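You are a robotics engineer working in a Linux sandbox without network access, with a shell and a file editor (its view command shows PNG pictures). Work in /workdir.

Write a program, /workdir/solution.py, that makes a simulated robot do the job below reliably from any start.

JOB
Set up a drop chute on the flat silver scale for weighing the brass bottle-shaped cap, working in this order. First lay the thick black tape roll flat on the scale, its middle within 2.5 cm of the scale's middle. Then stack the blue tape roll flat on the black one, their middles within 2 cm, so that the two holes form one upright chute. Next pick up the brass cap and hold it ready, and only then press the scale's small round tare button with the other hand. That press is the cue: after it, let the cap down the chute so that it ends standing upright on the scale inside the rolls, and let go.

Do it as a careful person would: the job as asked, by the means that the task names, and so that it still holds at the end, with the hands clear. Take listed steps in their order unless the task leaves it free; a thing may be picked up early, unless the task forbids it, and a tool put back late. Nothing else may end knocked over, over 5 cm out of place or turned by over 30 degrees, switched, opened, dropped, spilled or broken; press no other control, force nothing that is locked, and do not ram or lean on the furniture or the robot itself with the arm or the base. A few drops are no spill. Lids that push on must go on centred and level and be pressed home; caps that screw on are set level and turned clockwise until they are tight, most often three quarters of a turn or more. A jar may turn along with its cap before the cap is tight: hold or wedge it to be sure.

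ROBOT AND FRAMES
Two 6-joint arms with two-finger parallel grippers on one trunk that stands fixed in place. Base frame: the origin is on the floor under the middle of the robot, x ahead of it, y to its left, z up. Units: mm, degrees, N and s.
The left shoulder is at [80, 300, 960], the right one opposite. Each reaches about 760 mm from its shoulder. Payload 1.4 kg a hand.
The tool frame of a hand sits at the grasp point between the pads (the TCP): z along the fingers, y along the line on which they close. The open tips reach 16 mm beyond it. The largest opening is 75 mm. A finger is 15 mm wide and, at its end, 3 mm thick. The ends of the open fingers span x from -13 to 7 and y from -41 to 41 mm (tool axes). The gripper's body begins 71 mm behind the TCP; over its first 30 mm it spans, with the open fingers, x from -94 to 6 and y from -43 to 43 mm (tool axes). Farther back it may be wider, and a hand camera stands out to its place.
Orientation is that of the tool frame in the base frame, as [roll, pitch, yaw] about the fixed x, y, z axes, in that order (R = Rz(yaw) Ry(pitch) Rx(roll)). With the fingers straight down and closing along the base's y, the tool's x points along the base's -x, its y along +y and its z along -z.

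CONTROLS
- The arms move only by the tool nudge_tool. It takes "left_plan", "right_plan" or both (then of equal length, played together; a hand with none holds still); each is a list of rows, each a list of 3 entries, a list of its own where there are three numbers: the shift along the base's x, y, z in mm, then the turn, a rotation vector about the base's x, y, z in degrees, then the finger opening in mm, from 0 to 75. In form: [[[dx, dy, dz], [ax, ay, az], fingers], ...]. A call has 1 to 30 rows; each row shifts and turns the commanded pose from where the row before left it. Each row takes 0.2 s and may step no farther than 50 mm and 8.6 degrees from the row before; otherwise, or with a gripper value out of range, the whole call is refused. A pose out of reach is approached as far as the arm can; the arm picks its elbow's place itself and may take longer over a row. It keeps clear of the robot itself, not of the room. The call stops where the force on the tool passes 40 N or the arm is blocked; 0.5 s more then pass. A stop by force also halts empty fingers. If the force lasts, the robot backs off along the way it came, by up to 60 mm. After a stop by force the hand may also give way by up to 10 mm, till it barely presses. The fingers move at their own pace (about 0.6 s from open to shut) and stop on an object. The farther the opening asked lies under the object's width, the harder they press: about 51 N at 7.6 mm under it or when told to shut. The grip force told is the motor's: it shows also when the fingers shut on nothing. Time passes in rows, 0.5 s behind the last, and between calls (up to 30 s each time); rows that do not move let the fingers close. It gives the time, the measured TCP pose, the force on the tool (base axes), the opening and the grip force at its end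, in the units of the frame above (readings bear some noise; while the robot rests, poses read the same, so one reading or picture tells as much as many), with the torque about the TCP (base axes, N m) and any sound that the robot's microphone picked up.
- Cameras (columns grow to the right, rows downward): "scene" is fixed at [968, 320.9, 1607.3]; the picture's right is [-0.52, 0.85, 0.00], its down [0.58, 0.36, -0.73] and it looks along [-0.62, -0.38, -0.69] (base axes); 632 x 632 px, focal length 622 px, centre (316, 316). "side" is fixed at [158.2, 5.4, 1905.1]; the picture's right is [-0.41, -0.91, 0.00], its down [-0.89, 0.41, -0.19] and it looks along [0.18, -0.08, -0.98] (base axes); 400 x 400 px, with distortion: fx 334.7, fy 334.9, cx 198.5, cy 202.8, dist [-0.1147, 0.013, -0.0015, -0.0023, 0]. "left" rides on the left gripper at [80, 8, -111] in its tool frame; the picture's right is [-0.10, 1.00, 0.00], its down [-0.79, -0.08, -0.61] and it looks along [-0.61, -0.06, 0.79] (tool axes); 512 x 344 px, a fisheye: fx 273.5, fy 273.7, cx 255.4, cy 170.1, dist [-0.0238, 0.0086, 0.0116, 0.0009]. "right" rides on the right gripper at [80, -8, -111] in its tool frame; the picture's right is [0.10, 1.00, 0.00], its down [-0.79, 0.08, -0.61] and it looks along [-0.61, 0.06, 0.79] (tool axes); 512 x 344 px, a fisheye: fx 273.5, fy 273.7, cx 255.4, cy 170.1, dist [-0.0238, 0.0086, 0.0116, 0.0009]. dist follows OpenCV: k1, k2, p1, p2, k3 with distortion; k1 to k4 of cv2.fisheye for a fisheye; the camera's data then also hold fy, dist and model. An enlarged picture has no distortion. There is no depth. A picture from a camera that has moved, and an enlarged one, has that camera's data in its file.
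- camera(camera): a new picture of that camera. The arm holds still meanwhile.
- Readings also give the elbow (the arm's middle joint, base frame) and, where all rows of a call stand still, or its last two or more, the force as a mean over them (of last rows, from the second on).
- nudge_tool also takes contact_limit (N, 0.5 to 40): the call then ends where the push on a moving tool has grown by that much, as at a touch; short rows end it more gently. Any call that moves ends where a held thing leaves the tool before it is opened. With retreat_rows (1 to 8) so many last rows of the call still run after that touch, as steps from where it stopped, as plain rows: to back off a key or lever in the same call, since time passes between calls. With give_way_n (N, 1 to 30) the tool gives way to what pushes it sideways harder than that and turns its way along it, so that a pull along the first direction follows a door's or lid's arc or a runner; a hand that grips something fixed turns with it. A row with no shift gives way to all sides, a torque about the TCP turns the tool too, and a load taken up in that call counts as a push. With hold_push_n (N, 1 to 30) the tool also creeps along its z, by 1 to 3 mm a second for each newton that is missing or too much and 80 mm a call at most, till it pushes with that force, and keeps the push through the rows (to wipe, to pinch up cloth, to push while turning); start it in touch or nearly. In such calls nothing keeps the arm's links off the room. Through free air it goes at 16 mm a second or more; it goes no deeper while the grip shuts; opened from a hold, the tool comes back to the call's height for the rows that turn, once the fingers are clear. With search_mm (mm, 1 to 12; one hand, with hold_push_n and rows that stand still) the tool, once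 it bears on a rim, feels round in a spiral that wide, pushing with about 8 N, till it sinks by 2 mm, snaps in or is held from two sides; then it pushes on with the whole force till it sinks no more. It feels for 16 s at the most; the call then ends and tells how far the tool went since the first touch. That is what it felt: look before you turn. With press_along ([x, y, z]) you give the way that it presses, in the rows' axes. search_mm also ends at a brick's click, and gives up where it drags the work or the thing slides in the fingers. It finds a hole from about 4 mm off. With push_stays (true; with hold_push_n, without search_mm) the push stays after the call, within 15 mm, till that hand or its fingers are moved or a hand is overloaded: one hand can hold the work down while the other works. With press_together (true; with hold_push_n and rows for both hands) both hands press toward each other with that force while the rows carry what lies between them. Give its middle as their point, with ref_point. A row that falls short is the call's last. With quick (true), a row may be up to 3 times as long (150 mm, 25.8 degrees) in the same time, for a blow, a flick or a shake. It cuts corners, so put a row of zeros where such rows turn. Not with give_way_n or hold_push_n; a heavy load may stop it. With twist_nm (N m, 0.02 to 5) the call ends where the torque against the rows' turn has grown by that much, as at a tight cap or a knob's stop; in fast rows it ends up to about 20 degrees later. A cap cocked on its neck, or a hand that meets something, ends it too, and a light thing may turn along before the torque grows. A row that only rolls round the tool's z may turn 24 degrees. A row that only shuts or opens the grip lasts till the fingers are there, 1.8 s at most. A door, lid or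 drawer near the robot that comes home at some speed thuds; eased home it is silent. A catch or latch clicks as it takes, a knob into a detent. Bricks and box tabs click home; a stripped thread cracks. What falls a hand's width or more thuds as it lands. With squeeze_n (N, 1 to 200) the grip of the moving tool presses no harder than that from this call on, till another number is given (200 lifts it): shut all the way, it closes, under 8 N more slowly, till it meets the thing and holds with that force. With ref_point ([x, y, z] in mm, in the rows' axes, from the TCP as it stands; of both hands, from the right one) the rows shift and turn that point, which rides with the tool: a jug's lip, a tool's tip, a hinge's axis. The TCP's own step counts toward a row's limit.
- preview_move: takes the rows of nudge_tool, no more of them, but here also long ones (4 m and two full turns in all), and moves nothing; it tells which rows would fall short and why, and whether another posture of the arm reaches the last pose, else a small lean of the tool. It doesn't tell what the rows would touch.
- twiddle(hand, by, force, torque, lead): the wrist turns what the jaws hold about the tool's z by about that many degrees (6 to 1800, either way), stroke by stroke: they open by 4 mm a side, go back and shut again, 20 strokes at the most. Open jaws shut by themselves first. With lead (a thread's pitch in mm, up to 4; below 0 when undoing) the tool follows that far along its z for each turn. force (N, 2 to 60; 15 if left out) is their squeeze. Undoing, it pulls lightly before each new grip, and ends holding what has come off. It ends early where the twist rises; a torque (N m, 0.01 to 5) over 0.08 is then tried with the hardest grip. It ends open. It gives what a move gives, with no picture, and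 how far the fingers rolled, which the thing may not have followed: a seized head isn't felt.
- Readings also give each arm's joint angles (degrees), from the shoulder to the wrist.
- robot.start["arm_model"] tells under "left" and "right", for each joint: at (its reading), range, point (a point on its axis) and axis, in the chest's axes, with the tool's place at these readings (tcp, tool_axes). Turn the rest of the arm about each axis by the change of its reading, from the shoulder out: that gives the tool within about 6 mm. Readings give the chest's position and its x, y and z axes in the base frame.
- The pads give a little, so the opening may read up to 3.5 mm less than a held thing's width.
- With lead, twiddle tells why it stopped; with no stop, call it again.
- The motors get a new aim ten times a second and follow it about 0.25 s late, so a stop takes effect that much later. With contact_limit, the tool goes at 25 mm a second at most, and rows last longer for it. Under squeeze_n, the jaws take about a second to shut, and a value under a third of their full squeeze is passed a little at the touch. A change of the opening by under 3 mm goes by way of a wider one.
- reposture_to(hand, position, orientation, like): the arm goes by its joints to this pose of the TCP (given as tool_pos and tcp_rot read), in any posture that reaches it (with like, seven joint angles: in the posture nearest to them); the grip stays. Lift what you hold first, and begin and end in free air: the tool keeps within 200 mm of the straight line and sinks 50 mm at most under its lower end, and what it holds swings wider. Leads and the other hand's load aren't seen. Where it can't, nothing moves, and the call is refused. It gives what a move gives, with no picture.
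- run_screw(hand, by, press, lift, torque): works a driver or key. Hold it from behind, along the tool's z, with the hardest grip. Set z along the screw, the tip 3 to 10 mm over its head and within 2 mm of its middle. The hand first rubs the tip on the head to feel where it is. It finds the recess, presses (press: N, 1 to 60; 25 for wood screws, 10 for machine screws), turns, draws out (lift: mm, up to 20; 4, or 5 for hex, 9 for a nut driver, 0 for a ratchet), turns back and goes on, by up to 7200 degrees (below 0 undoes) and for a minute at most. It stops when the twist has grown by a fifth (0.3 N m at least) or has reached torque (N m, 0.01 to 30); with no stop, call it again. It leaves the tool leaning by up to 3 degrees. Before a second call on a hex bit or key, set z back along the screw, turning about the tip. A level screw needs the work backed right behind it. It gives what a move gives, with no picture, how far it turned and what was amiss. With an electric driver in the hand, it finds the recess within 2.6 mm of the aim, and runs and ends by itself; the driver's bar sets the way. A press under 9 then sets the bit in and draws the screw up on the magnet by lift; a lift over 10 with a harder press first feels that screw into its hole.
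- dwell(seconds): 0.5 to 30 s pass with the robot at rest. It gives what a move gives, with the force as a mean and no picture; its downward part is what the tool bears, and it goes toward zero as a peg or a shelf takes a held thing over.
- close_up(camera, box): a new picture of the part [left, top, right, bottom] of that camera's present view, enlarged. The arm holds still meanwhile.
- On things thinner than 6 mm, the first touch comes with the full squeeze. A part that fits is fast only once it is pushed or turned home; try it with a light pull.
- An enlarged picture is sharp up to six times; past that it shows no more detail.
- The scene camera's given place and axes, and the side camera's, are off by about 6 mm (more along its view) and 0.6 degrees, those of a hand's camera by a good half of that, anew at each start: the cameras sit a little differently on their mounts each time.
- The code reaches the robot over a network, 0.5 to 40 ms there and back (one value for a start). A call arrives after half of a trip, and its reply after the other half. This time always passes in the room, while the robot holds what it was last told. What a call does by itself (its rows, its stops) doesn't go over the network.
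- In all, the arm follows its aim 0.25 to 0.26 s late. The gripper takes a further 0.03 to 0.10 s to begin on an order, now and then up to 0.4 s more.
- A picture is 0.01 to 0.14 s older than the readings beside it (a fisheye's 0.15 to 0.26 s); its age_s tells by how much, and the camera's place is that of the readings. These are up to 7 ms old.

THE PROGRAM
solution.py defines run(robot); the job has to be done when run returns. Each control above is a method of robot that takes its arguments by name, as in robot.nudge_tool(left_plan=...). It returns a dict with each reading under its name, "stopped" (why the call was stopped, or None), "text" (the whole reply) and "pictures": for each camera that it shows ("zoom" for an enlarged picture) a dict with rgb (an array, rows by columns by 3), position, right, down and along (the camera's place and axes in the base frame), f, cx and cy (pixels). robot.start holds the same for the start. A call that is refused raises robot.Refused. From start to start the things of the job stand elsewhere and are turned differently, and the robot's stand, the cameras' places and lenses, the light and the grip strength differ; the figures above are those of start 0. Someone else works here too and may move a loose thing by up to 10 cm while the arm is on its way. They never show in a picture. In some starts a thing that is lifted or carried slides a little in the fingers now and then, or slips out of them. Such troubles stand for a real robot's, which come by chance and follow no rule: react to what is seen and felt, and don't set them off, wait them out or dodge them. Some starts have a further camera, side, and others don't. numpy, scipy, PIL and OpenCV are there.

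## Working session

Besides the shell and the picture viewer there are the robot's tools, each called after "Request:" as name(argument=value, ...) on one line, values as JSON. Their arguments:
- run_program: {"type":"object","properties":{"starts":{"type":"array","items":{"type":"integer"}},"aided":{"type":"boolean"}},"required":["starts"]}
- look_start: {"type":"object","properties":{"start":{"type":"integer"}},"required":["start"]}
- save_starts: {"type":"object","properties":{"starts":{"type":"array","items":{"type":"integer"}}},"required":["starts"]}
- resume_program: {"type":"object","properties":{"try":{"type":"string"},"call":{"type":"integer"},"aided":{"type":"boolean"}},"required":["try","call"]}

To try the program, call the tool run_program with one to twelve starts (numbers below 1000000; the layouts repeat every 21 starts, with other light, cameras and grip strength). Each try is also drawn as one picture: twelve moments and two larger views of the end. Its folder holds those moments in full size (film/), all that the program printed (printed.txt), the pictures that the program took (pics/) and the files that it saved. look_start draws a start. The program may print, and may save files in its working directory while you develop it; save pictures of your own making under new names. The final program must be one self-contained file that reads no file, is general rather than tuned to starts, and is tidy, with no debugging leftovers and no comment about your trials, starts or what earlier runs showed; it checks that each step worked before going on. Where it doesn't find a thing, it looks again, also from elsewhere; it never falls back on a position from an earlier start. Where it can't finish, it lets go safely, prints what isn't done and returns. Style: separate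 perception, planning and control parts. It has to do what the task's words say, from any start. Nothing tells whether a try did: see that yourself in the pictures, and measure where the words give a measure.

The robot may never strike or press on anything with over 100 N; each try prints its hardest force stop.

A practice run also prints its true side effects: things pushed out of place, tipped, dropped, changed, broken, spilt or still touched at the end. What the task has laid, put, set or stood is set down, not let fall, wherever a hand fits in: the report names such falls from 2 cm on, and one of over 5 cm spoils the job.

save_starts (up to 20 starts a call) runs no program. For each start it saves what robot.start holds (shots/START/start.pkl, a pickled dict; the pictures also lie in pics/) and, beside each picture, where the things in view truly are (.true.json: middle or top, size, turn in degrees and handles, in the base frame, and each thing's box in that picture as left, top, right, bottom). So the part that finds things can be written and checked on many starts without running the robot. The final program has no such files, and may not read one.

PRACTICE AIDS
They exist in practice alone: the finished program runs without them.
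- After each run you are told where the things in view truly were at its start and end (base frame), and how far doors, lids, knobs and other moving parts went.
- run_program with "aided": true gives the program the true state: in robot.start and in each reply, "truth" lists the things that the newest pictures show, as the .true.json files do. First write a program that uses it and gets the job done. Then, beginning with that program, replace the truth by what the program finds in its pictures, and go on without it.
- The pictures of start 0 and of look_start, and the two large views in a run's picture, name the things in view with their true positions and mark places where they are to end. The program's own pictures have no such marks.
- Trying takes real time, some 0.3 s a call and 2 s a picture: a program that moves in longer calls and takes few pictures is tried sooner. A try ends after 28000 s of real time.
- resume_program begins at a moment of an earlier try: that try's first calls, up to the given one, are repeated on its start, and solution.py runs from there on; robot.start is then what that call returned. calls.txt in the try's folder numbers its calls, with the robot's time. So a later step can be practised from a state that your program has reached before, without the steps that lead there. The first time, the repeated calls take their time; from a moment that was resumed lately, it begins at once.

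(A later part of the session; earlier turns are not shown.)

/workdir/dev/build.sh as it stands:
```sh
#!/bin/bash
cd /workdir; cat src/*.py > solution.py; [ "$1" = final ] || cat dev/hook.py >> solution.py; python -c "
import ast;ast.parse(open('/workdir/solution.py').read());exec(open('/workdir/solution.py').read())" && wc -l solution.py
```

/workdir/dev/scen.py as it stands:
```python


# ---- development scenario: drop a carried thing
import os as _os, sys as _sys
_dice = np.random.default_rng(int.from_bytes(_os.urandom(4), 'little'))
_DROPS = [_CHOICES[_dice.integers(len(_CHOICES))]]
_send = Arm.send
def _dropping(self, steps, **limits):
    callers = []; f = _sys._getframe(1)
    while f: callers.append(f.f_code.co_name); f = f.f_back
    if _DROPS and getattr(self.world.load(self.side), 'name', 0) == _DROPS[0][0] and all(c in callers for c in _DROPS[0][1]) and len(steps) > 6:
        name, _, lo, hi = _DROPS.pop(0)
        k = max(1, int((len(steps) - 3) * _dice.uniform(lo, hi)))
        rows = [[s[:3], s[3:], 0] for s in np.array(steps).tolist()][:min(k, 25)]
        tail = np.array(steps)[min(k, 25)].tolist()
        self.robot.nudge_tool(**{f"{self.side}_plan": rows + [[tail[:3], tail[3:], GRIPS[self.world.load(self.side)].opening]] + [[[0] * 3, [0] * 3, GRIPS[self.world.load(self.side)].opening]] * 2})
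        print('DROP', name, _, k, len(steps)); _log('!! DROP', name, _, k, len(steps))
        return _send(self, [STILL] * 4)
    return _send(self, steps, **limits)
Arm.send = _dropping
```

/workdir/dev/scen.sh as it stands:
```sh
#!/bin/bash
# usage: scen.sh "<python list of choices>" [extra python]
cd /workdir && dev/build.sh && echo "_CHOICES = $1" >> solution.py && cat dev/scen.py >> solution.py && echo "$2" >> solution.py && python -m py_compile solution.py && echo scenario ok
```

Request:
run_program(starts=[1005,1007,1010,1014,1016,1017,1001,1013])

```text
start 1005: the program ran to its end; ended at 247 s after 157 calls; force stops 0; side effects: none; picture: runs/021_start1005/film.png
truly, at the start (base frame, mm): duct tape middle [555.0, 302.0, 924.0], turned 126.0 degrees; parts scale middle [574.0, 51.0, 909.0], turned -29.0 degrees; masking tape middle [471.0, -310.0, 912.0], turned -159.0 degrees; brass master cap middle [769.0, 211.0, 939.0], turned 18.0 degrees; parts scale tare button middle [580.0, -51.0, 919.0], slid to -0.0 (shut 0.0, open 2.0); right start button middle [685.0, -255.0, 962.0], slid to -0.0 (shut 0.0, open 4.0); left start button middle [685.0, 255.0, 962.0], slid to -0.0 (shut 0.0, open 4.0); count button middle [290.0, 690.0, 984.0], slid to -0.0 (shut 0.0, open 4.0); ring lift switch middle [410.0, 690.0, 987.0], turned to 0.0 degrees (shut 0.0, open 60.0); pocket tray middle [718.0, -460.0, 915.0], turned -93.0 degrees
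truly, at the end (base frame, mm): duct tape middle [576.0, 48.0, 942.0], turned 96.0 degrees; parts scale middle [574.0, 51.0, 909.0], turned -29.0 degrees; masking tape middle [577.0, 50.0, 978.0], turned -132.0 degrees; brass master cap middle [578.0, 47.0, 957.0], turned -8.0 degrees; parts scale tare button middle [580.0, -51.0, 919.0], slid to -0.0 (shut 0.0, open 2.0); count button middle [290.0, 690.0, 984.0], slid to -0.0 (shut 0.0, open 4.0); ring lift switch middle [410.0, 690.0, 987.0], turned to 0.0 degrees (shut 0.0, open 60.0); park button middle [290.0, 760.0, 984.0], slid to -0.0 (shut 0.0, open 4.0); gauge plunger middle [445.0, -740.0, 1152.0], slid to -0.0 (shut 0.0, open 32.0); right start button middle [685.0, -255.0, 962.0], slid to -0.0 (shut 0.0, open 4.0); left start button middle [685.0, 255.0, 962.0], slid to -0.0 (shut 0.0, open 4.0)
truly, parts that move: parts scale tare button slides from 0 (shut) to 2 (open) mm: -0 at the start, -0 to 2 on the way, -0 at the end; right start button slides from 0 (shut) to 4 (open) mm: -0 at the start, -0 to -0 on the way, -0 at the end; left start button slides from 0 (shut) to 4 (open) mm: -0 at the start, -0 to -0 on the way, -0 at the end; count button slides from 0 (shut) to 4 (open) mm: -0 at the start, -0 to -0 on the way, -0 at the end; ring lift switch turns from 0 (shut) to 60 (open) degrees: 0 at the start, 0 to 0 on the way, 0 at the end; park button slides from 0 (shut) to 4 (open) mm: -0 at the start, -0 to -0 on the way, -0 at the end; gauge plunger slides from 0 (shut) to 32 (open) mm: -0 at the start, -0 to -0 on the way, -0 at the end
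Done: the cap stands upright in the chute on the tared scale.
calls 157 real 346

start 1007: the program ran to its end; ended at 242 s after 161 calls; force stops 0; side effects: none; picture: runs/021_start1007/film.png
truly, at the start (base frame, mm): duct tape middle [433.0, 179.0, 924.0], turned 147.0 degrees; parts scale middle [465.0, -53.0, 909.0], turned -92.0 degrees; masking tape middle [502.0, -227.0, 912.0], turned 175.0 degrees; brass master cap middle [650.0, 94.0, 939.0], turned -101.0 degrees; parts scale tare button middle [377.0, -106.0, 919.0], slid to -0.0 (shut 0.0, open 2.0); gauge plunger middle [395.0, -590.0, 1152.0], slid to -0.0 (shut 0.0, open 32.0); left start button middle [635.0, 405.0, 962.0], slid to -0.0 (shut 0.0, open 4.0)
truly, at the end (base frame, mm): duct tape middle [465.0, -55.0, 942.0], turned 129.0 degrees; parts scale middle [465.0, -53.0, 909.0], turned -92.0 degrees; masking tape middle [465.0, -52.0, 978.0], turned -169.0 degrees; brass master cap middle [465.0, -55.0, 957.0], turned -122.0 degrees; parts scale tare button middle [378.0, -106.0, 919.0], slid to -0.0 (shut 0.0, open 2.0); gauge plunger middle [395.0, -590.0, 1152.0], slid to -0.0 (shut 0.0, open 32.0); left start button middle [635.0, 405.0, 962.0], slid to -0.0 (shut 0.0, open 4.0); pocket tray middle [668.0, -310.0, 915.0], turned -93.0 degrees; right start button middle [635.0, -105.0, 962.0], slid to -0.0 (shut 0.0, open 4.0)
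truly, parts that move: parts scale tare button slides from 0 (shut) to 2 (open) mm: -0 at the start, -0 to 2 on the way, -0 at the end; gauge plunger slides from 0 (shut) to 32 (open) mm: -0 at the start, -0 to -0 on the way, -0 at the end; left start button slides from 0 (shut) to 4 (open) mm: -0 at the start, -0 to -0 on the way, -0 at the end; right start button slides from 0 (shut) to 4 (open) mm: -0 at the start, -0 to -0 on the way, -0 at the end
Done: the cap stands upright in the chute on the tared scale.
calls 161 real 359

start 1010: the program ran to its end; ended at 248 s after 166 calls; force stops 0; side effects: none; picture: runs/021_start1010/film.png
truly, at the start (base frame, mm): duct tape middle [453.0, 164.0, 924.0], turned 94.0 degrees; parts scale middle [518.0, -100.0, 909.0], turned -82.0 degrees; masking tape middle [516.0, -300.0, 912.0], turned -94.0 degrees; brass master cap middle [655.0, 129.0, 939.0], turned -138.0 degrees; parts scale tare button middle [440.0, -166.0, 919.0], slid to -0.0 (shut 0.0, open 2.0); left start button middle [685.0, 255.0, 962.0], slid to -0.0 (shut 0.0, open 4.0); right start button middle [685.0, -255.0, 962.0], slid to -0.0 (shut 0.0, open 4.0); ring lift switch middle [410.0, 690.0, 987.0], turned to 0.0 degrees (shut 0.0, open 60.0); pocket tray middle [718.0, -460.0, 915.0], turned -93.0 degrees
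truly, at the end (base frame, mm): duct tape middle [518.0, -103.0, 942.0], turned 81.0 degrees; parts scale middle [518.0, -100.0, 909.0], turned -82.0 degrees; masking tape middle [519.0, -102.0, 978.0], turned -73.0 degrees; brass master cap middle [522.0, -104.0, 957.0], turned -163.0 degrees; parts scale tare button middle [440.0, -166.0, 919.0], slid to -0.0 (shut 0.0, open 2.0); ring lift switch middle [410.0, 690.0, 987.0], turned to 0.0 degrees (shut 0.0, open 60.0); gauge plunger middle [445.0, -740.0, 1152.0], slid to -0.0 (shut 0.0, open 32.0); left start button middle [685.0, 255.0, 962.0], slid to -0.0 (shut 0.0, open 4.0); right start button middle [685.0, -255.0, 962.0], slid to -0.0 (shut 0.0, open 4.0)
truly, parts that move: parts scale tare button slides from 0 (shut) to 2 (open) mm: -0 at the start, -0 to 2 on the way, -0 at the end; left start button slides from 0 (shut) to 4 (open) mm: -0 at the start, -0 to -0 on the way, -0 at the end; right start button slides from 0 (shut) to 4 (open) mm: -0 at the start, -0 to -0 on the way, -0 at the end; ring lift switch turns from 0 (shut) to 60 (open) degrees: 0 at the start, 0 to 0 on the way, 0 at the end; park button slides from 0 (shut) to 4 (open) mm: -0 at the start, -0 to -0 on the way, -0 at the end; gauge plunger slides from 0 (shut) to 32 (open) mm: -0 at the start, -0 to -0 on the way, -0 at the end; count button slides from 0 (shut) to 4 (open) mm: -0 at the start, -0 to -0 on the way, -0 at the end
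Done: the cap stands upright in the chute on the tared scale.
calls 166 real 347

start 1014: the program ran to its end; ended at 255 s after 168 calls; force stops 0; side effects: none; picture: runs/021_start1014/film.png
truly, at the start (base frame, mm): duct tape middle [433.0, 470.0, 924.0], turned 135.0 degrees; parts scale middle [421.0, 186.0, 909.0], turned 12.0 degrees; masking tape middle [389.0, -147.0, 912.0], turned 158.0 degrees; brass master cap middle [594.0, 440.0, 939.0], turned -38.0 degrees; parts scale tare button middle [493.0, 113.0, 919.0], slid to -0.0 (shut 0.0, open 2.0); gauge plunger middle [395.0, -740.0, 1152.0], slid to -0.0 (shut 0.0, open 32.0); left start button middle [635.0, 255.0, 962.0], slid to -0.0 (shut 0.0, open 4.0); count button middle [240.0, 690.0, 984.0], slid to -0.0 (shut 0.0, open 4.0); ring lift switch middle [360.0, 690.0, 987.0], turned to 0.0 degrees (shut 0.0, open 60.0)
truly, at the end (base frame, mm): duct tape middle [422.0, 185.0, 942.0], turned 90.0 degrees; parts scale middle [421.0, 186.0, 909.0], turned 12.0 degrees; masking tape middle [422.0, 186.0, 978.0], turned -169.0 degrees; brass master cap middle [423.0, 184.0, 957.0], turned -70.0 degrees; parts scale tare button middle [493.0, 113.0, 919.0], slid to -0.0 (shut 0.0, open 2.0); count button middle [240.0, 690.0, 984.0], slid to -0.0 (shut 0.0, open 4.0); ring lift switch middle [360.0, 690.0, 987.0], turned to 0.0 degrees (shut 0.0, open 60.0); right start button middle [635.0, -255.0, 962.0], slid to -0.0 (shut 0.0, open 4.0); left start button middle [635.0, 255.0, 962.0], slid to -0.0 (shut 0.0, open 4.0); gauge plunger middle [395.0, -740.0, 1152.0], slid to -0.0 (shut 0.0, open 32.0); park button middle [240.0, 760.0, 984.0], slid to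 -0.0 (shut 0.0, open 4.0); pocket tray middle [668.0, -460.0, 915.0], turned -93.0 degrees; red light switch middle [360.0, 790.0, 987.0], turned to 60.0 degrees (shut 0.0, open 60.0)
truly, parts that move: parts scale tare button slides from 0 (shut) to 2 (open) mm: -0 at the start, -0 to 2 on the way, -0 at the end; gauge plunger slides from 0 (shut) to 32 (open) mm: -0 at the start, -0 to -0 on the way, -0 at the end; left start button slides from 0 (shut) to 4 (open) mm: -0 at the start, -0 to -0 on the way, -0 at the end; count button slides from 0 (shut) to 4 (open) mm: -0 at the start, -0 to -0 on the way, -0 at the end; ring lift switch turns from 0 (shut) to 60 (open) degrees: 0 at the start, 0 to 0 on the way, 0 at the end; park button slides from 0 (shut) to 4 (open) mm: -0 at the start, -0 to -0 on the way, -0 at the end; red light switch turns from 0 (shut) to 60 (open) degrees: 60 at the start, 60 to 60 on the way, 60 at the end; right start button slides from 0 (shut) to 4 (open) mm: -0 at the start, -0 to -0 on the way, -0 at the end
Done: the cap stands upright in the chute on the tared scale.
calls 168 real 371

start 1016: the program ran to its end; ended at 239 s after 159 calls; force stops 0; side effects: none; picture: runs/021_start1016/film.png
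truly, at the start (base frame, mm): duct tape middle [543.0, 279.0, 924.0], turned 121.0 degrees; parts scale middle [536.0, -17.0, 909.0], turned 16.0 degrees; masking tape middle [457.0, -333.0, 912.0], turned -67.0 degrees; brass master cap middle [688.0, 66.0, 939.0], turned -127.0 degrees; parts scale tare button middle [613.0, -84.0, 919.0], slid to -0.0 (shut 0.0, open 2.0); ring lift switch middle [360.0, 640.0, 987.0], turned to 0.0 degrees (shut 0.0, open 60.0); count button middle [240.0, 640.0, 984.0], slid to -0.0 (shut 0.0, open 4.0); left start button middle [635.0, 205.0, 962.0], slid to -0.0 (shut 0.0, open 4.0); gauge plunger middle [395.0, -790.0, 1152.0], slid to -0.0 (shut 0.0, open 32.0); park button middle [240.0, 710.0, 984.0], slid to -0.0 (shut 0.0, open 4.0); right start button middle [635.0, -305.0, 962.0], slid to -0.0 (shut 0.0, open 4.0); red light switch middle [360.0, 740.0, 987.0], turned to 60.0 degrees (shut 0.0, open 60.0)
truly, at the end (base frame, mm): duct tape middle [536.0, -18.0, 942.0], turned 96.0 degrees; parts scale middle [536.0, -17.0, 909.0], turned 16.0 degrees; masking tape middle [535.0, -18.0, 978.0], turned -21.0 degrees; brass master cap middle [537.0, -20.0, 957.0], turned -135.0 degrees; parts scale tare button middle [613.0, -84.0, 919.0], slid to -0.0 (shut 0.0, open 2.0); count button middle [240.0, 640.0, 984.0], slid to -0.0 (shut 0.0, open 4.0); ring lift switch middle [360.0, 640.0, 987.0], turned to 0.0 degrees (shut 0.0, open 60.0); park button middle [240.0, 710.0, 984.0], slid to -0.0 (shut 0.0, open 4.0); right start button middle [635.0, -305.0, 962.0], slid to -0.0 (shut 0.0, open 4.0); red light switch middle [360.0, 740.0, 987.0], turned to 60.0 degrees (shut 0.0, open 60.0); left start button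 middle [635.0, 205.0, 962.0], slid to -0.0 (shut 0.0, open 4.0); load button middle [240.0, 780.0, 984.0], slid to -0.0 (shut 0.0, open 4.0); pocket tray middle [668.0, -510.0, 915.0], turned -93.0 degrees; gauge plunger middle [395.0, -790.0, 1152.0], slid to -0.0 (shut 0.0, open 32.0)
truly, parts that move: parts scale tare button slides from 0 (shut) to 2 (open) mm: -0 at the start, -0 to 2 on the way, -0 at the end; ring lift switch turns from 0 (shut) to 60 (open) degrees: 0 at the start, 0 to 0 on the way, 0 at the end; count button slides from 0 (shut) to 4 (open) mm: -0 at the start, -0 to -0 on the way, -0 at the end; left start button slides from 0 (shut) to 4 (open) mm: -0 at the start, -0 to -0 on the way, -0 at the end; gauge plunger slides from 0 (shut) to 32 (open) mm: -0 at the start, -0 to -0 on the way, -0 at the end; park button slides from 0 (shut) to 4 (open) mm: -0 at the start, -0 to -0 on the way, -0 at the end; right start button slides from 0 (shut) to 4 (open) mm: -0 at the start, -0 to -0 on the way, -0 at the end; red light switch turns from 0 (shut) to 60 (open) degrees: 60 at the start, 60 to 60 on the way, 60 at the end
Done: the cap stands upright in the chute on the tared scale.
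calls 159 real 350

start 1017: the program ran to its end; ended at 250 s after 166 calls; force stops 0; side effects: none; picture: runs/021_start1017/film.png
truly, at the start (base frame, mm): duct tape middle [514.0, 382.0, 924.0], turned 104.0 degrees; parts scale middle [542.0, 138.0, 909.0], turned -158.0 degrees; masking tape middle [567.0, -90.0, 912.0], turned -52.0 degrees; brass master cap middle [661.0, 371.0, 939.0], turned -27.0 degrees; parts scale tare button middle [459.0, 197.0, 919.0], slid to -0.0 (shut 0.0, open 2.0); count button middle [290.0, 690.0, 984.0], slid to -0.0 (shut 0.0, open 4.0); park button middle [290.0, 760.0, 984.0], slid to -0.0 (shut 0.0, open 4.0); ring lift switch middle [410.0, 690.0, 987.0], turned to 0.0 degrees (shut 0.0, open 60.0); load button middle [290.0, 830.0, 984.0], slid to -0.0 (shut 0.0, open 4.0); red light switch middle [410.0, 790.0, 987.0], turned to 60.0 degrees (shut 0.0, open 60.0); right start button middle [685.0, -255.0, 962.0], slid to -0.0 (shut 0.0, open 4.0); lane dial middle [290.0, 926.0, 986.0], turned to 0.0 degrees (shut 0.0, open 150.0); pocket tray middle [718.0, -460.0, 915.0], turned -93.0 degrees; air pressure knob middle [410.0, 900.0, 986.0], turned to 180.0 degrees (shut 0.0, open 270.0)
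truly, at the end (base frame, mm): duct tape middle [542.0, 137.0, 942.0], turned 69.0 degrees; parts scale middle [542.0, 138.0, 909.0], turned -158.0 degrees; masking tape middle [544.0, 137.0, 978.0], turned -29.0 degrees; brass master cap middle [543.0, 137.0, 957.0], turned -53.0 degrees; parts scale tare button middle [459.0, 197.0, 919.0], slid to -0.0 (shut 0.0, open 2.0); count button middle [290.0, 690.0, 984.0], slid to -0.0 (shut 0.0, open 4.0); ring lift switch middle [410.0, 690.0, 987.0], turned to 0.0 degrees (shut 0.0, open 60.0); park button middle [290.0, 760.0, 984.0], slid to -0.0 (shut 0.0, open 4.0); gauge plunger middle [445.0, -740.0, 1152.0], slid to -0.0 (shut 0.0, open 32.0); left start button middle [685.0, 255.0, 962.0], slid to -0.0 (shut 0.0, open 4.0); right start button middle [685.0, -255.0, 962.0], slid to -0.0 (shut 0.0, open 4.0)
truly, parts that move: parts scale tare button slides from 0 (shut) to 2 (open) mm: -0 at the start, -0 to 2 on the way, -0 at the end; count button slides from 0 (shut) to 4 (open) mm: -0 at the start, -0 to -0 on the way, -0 at the end; park button slides from 0 (shut) to 4 (open) mm: -0 at the start, -0 to -0 on the way, -0 at the end; ring lift switch turns from 0 (shut) to 60 (open) degrees: 0 at the start, 0 to 0 on the way, 0 at the end; load button slides from 0 (shut) to 4 (open) mm: -0 at the start, -0 to -0 on the way, -0 at the end; red light switch turns from 0 (shut) to 60 (open) degrees: 60 at the start, 60 to 60 on the way, 60 at the end; right start button slides from 0 (shut) to 4 (open) mm: -0 at the start, -0 to -0 on the way, -0 at the end; lane dial turns from 0 (shut) to 150 (open) degrees: 0 at the start, 0 to 0 on the way, 0 at the end
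Done: the cap stands upright in the chute on the tared scale.
calls 166 real 363

start 1001: the program ran to its end; ended at 280 s after 177 calls; force stops 0; side effects: none; picture: runs/021_start1001/film.png
truly, at the start (base frame, mm): duct tape middle [536.0, 209.0, 924.0], turned -161.0 degrees; parts scale middle [544.0, -96.0, 909.0], turned -97.0 degrees; masking tape middle [507.0, -362.0, 912.0], turned 26.0 degrees; brass master cap middle [582.0, 45.0, 939.0], turned -14.0 degrees; parts scale tare button middle [452.0, -140.0, 919.0], slid to -0.0 (shut 0.0, open 2.0); left start button middle [685.0, 305.0, 962.0], slid to -0.0 (shut 0.0, open 4.0); right start button middle [685.0, -205.0, 962.0], slid to -0.0 (shut 0.0, open 4.0); pocket tray middle [718.0, -410.0, 915.0], turned -93.0 degrees
truly, at the end (base frame, mm): duct tape middle [546.0, -97.0, 942.0], turned 164.0 degrees; parts scale middle [544.0, -96.0, 909.0], turned -97.0 degrees; masking tape middle [547.0, -96.0, 978.0], turned 56.0 degrees; brass master cap middle [546.0, -97.0, 957.0], turned -11.0 degrees; parts scale tare button middle [452.0, -140.0, 919.0], slid to -0.0 (shut 0.0, open 2.0); gauge plunger middle [445.0, -690.0, 1152.0], slid to -0.0 (shut 0.0, open 32.0); ring lift switch middle [410.0, 740.0, 987.0], turned to 0.0 degrees (shut 0.0, open 60.0); left start button middle [685.0, 305.0, 962.0], slid to -0.0 (shut 0.0, open 4.0); right start button middle [685.0, -205.0, 962.0], slid to -0.0 (shut 0.0, open 4.0)
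truly, parts that move: parts scale tare button slides from 0 (shut) to 2 (open) mm: -0 at the start, -0 to 2 on the way, -0 at the end; left start button slides from 0 (shut) to 4 (open) mm: -0 at the start, -0 to -0 on the way, -0 at the end; right start button slides from 0 (shut) to 4 (open) mm: -0 at the start, -0 to -0 on the way, -0 at the end; ring lift switch turns from 0 (shut) to 60 (open) degrees: 0 at the start, 0 to 0 on the way, 0 at the end; gauge plunger slides from 0 (shut) to 32 (open) mm: -0 at the start, -0 to -0 on the way, -0 at the end; count button slides from 0 (shut) to 4 (open) mm: -0 at the start, -0 to -0 on the way, -0 at the end
Setback: the blue roll has moved.
Done: the cap stands upright in the chute on the tared scale.
calls 177 real 396

start 1013: the program ran to its end; ended at 246 s after 166 calls; force stops 0; side effects: none; picture: runs/021_start1013/film.png
truly, at the start (base frame, mm): duct tape middle [449.0, 191.0, 924.0], turned 155.0 degrees; parts scale middle [499.0, 12.0, 909.0], turned -88.0 degrees; masking tape middle [436.0, -211.0, 912.0], turned 71.0 degrees; brass master cap middle [695.0, 118.0, 939.0], turned -144.0 degrees; parts scale tare button middle [415.0, -46.0, 919.0], slid to -0.0 (shut 0.0, open 2.0); pocket tray middle [718.0, -260.0, 915.0], turned -93.0 degrees; left start button middle [685.0, 455.0, 962.0], slid to -0.0 (shut 0.0, open 4.0)
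truly, at the end (base frame, mm): duct tape middle [499.0, 11.0, 942.0], turned 143.0 degrees; parts scale middle [499.0, 12.0, 909.0], turned -88.0 degrees; masking tape middle [498.0, 11.0, 978.0], turned 84.0 degrees; brass master cap middle [502.0, 7.0, 957.0], turned -163.0 degrees; parts scale tare button middle [415.0, -46.0, 919.0], slid to -0.0 (shut 0.0, open 2.0); gauge plunger middle [445.0, -540.0, 1152.0], slid to -0.0 (shut 0.0, open 32.0); left start button middle [685.0, 455.0, 962.0], slid to -0.0 (shut 0.0, open 4.0)
truly, parts that move: parts scale tare button slides from 0 (shut) to 2 (open) mm: -0 at the start, -0 to 2 on the way, -0 at the end; left start button slides from 0 (shut) to 4 (open) mm: -0 at the start, -0 to -0 on the way, -0 at the end; gauge plunger slides from 0 (shut) to 32 (open) mm: -0 at the start, -0 to -0 on the way, -0 at the end; right start button slides from 0 (shut) to 4 (open) mm: -0 at the start, -0 to -0 on the way, -0 at the end
Done: the cap stands upright in the chute on the tared scale.
calls 166 real 350
```

```bash
cd /workdir; dev/scen.sh "[0]" "_DROPS[:] = [('black roll',['set_down','travel'],0.45,0.85), ('blue roll',['set_down','travel'],0.5,0.95), ('blue roll',['set_down','travel'],0.6,1.0)]"
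```

```text
1938 solution.py
scenario ok
```

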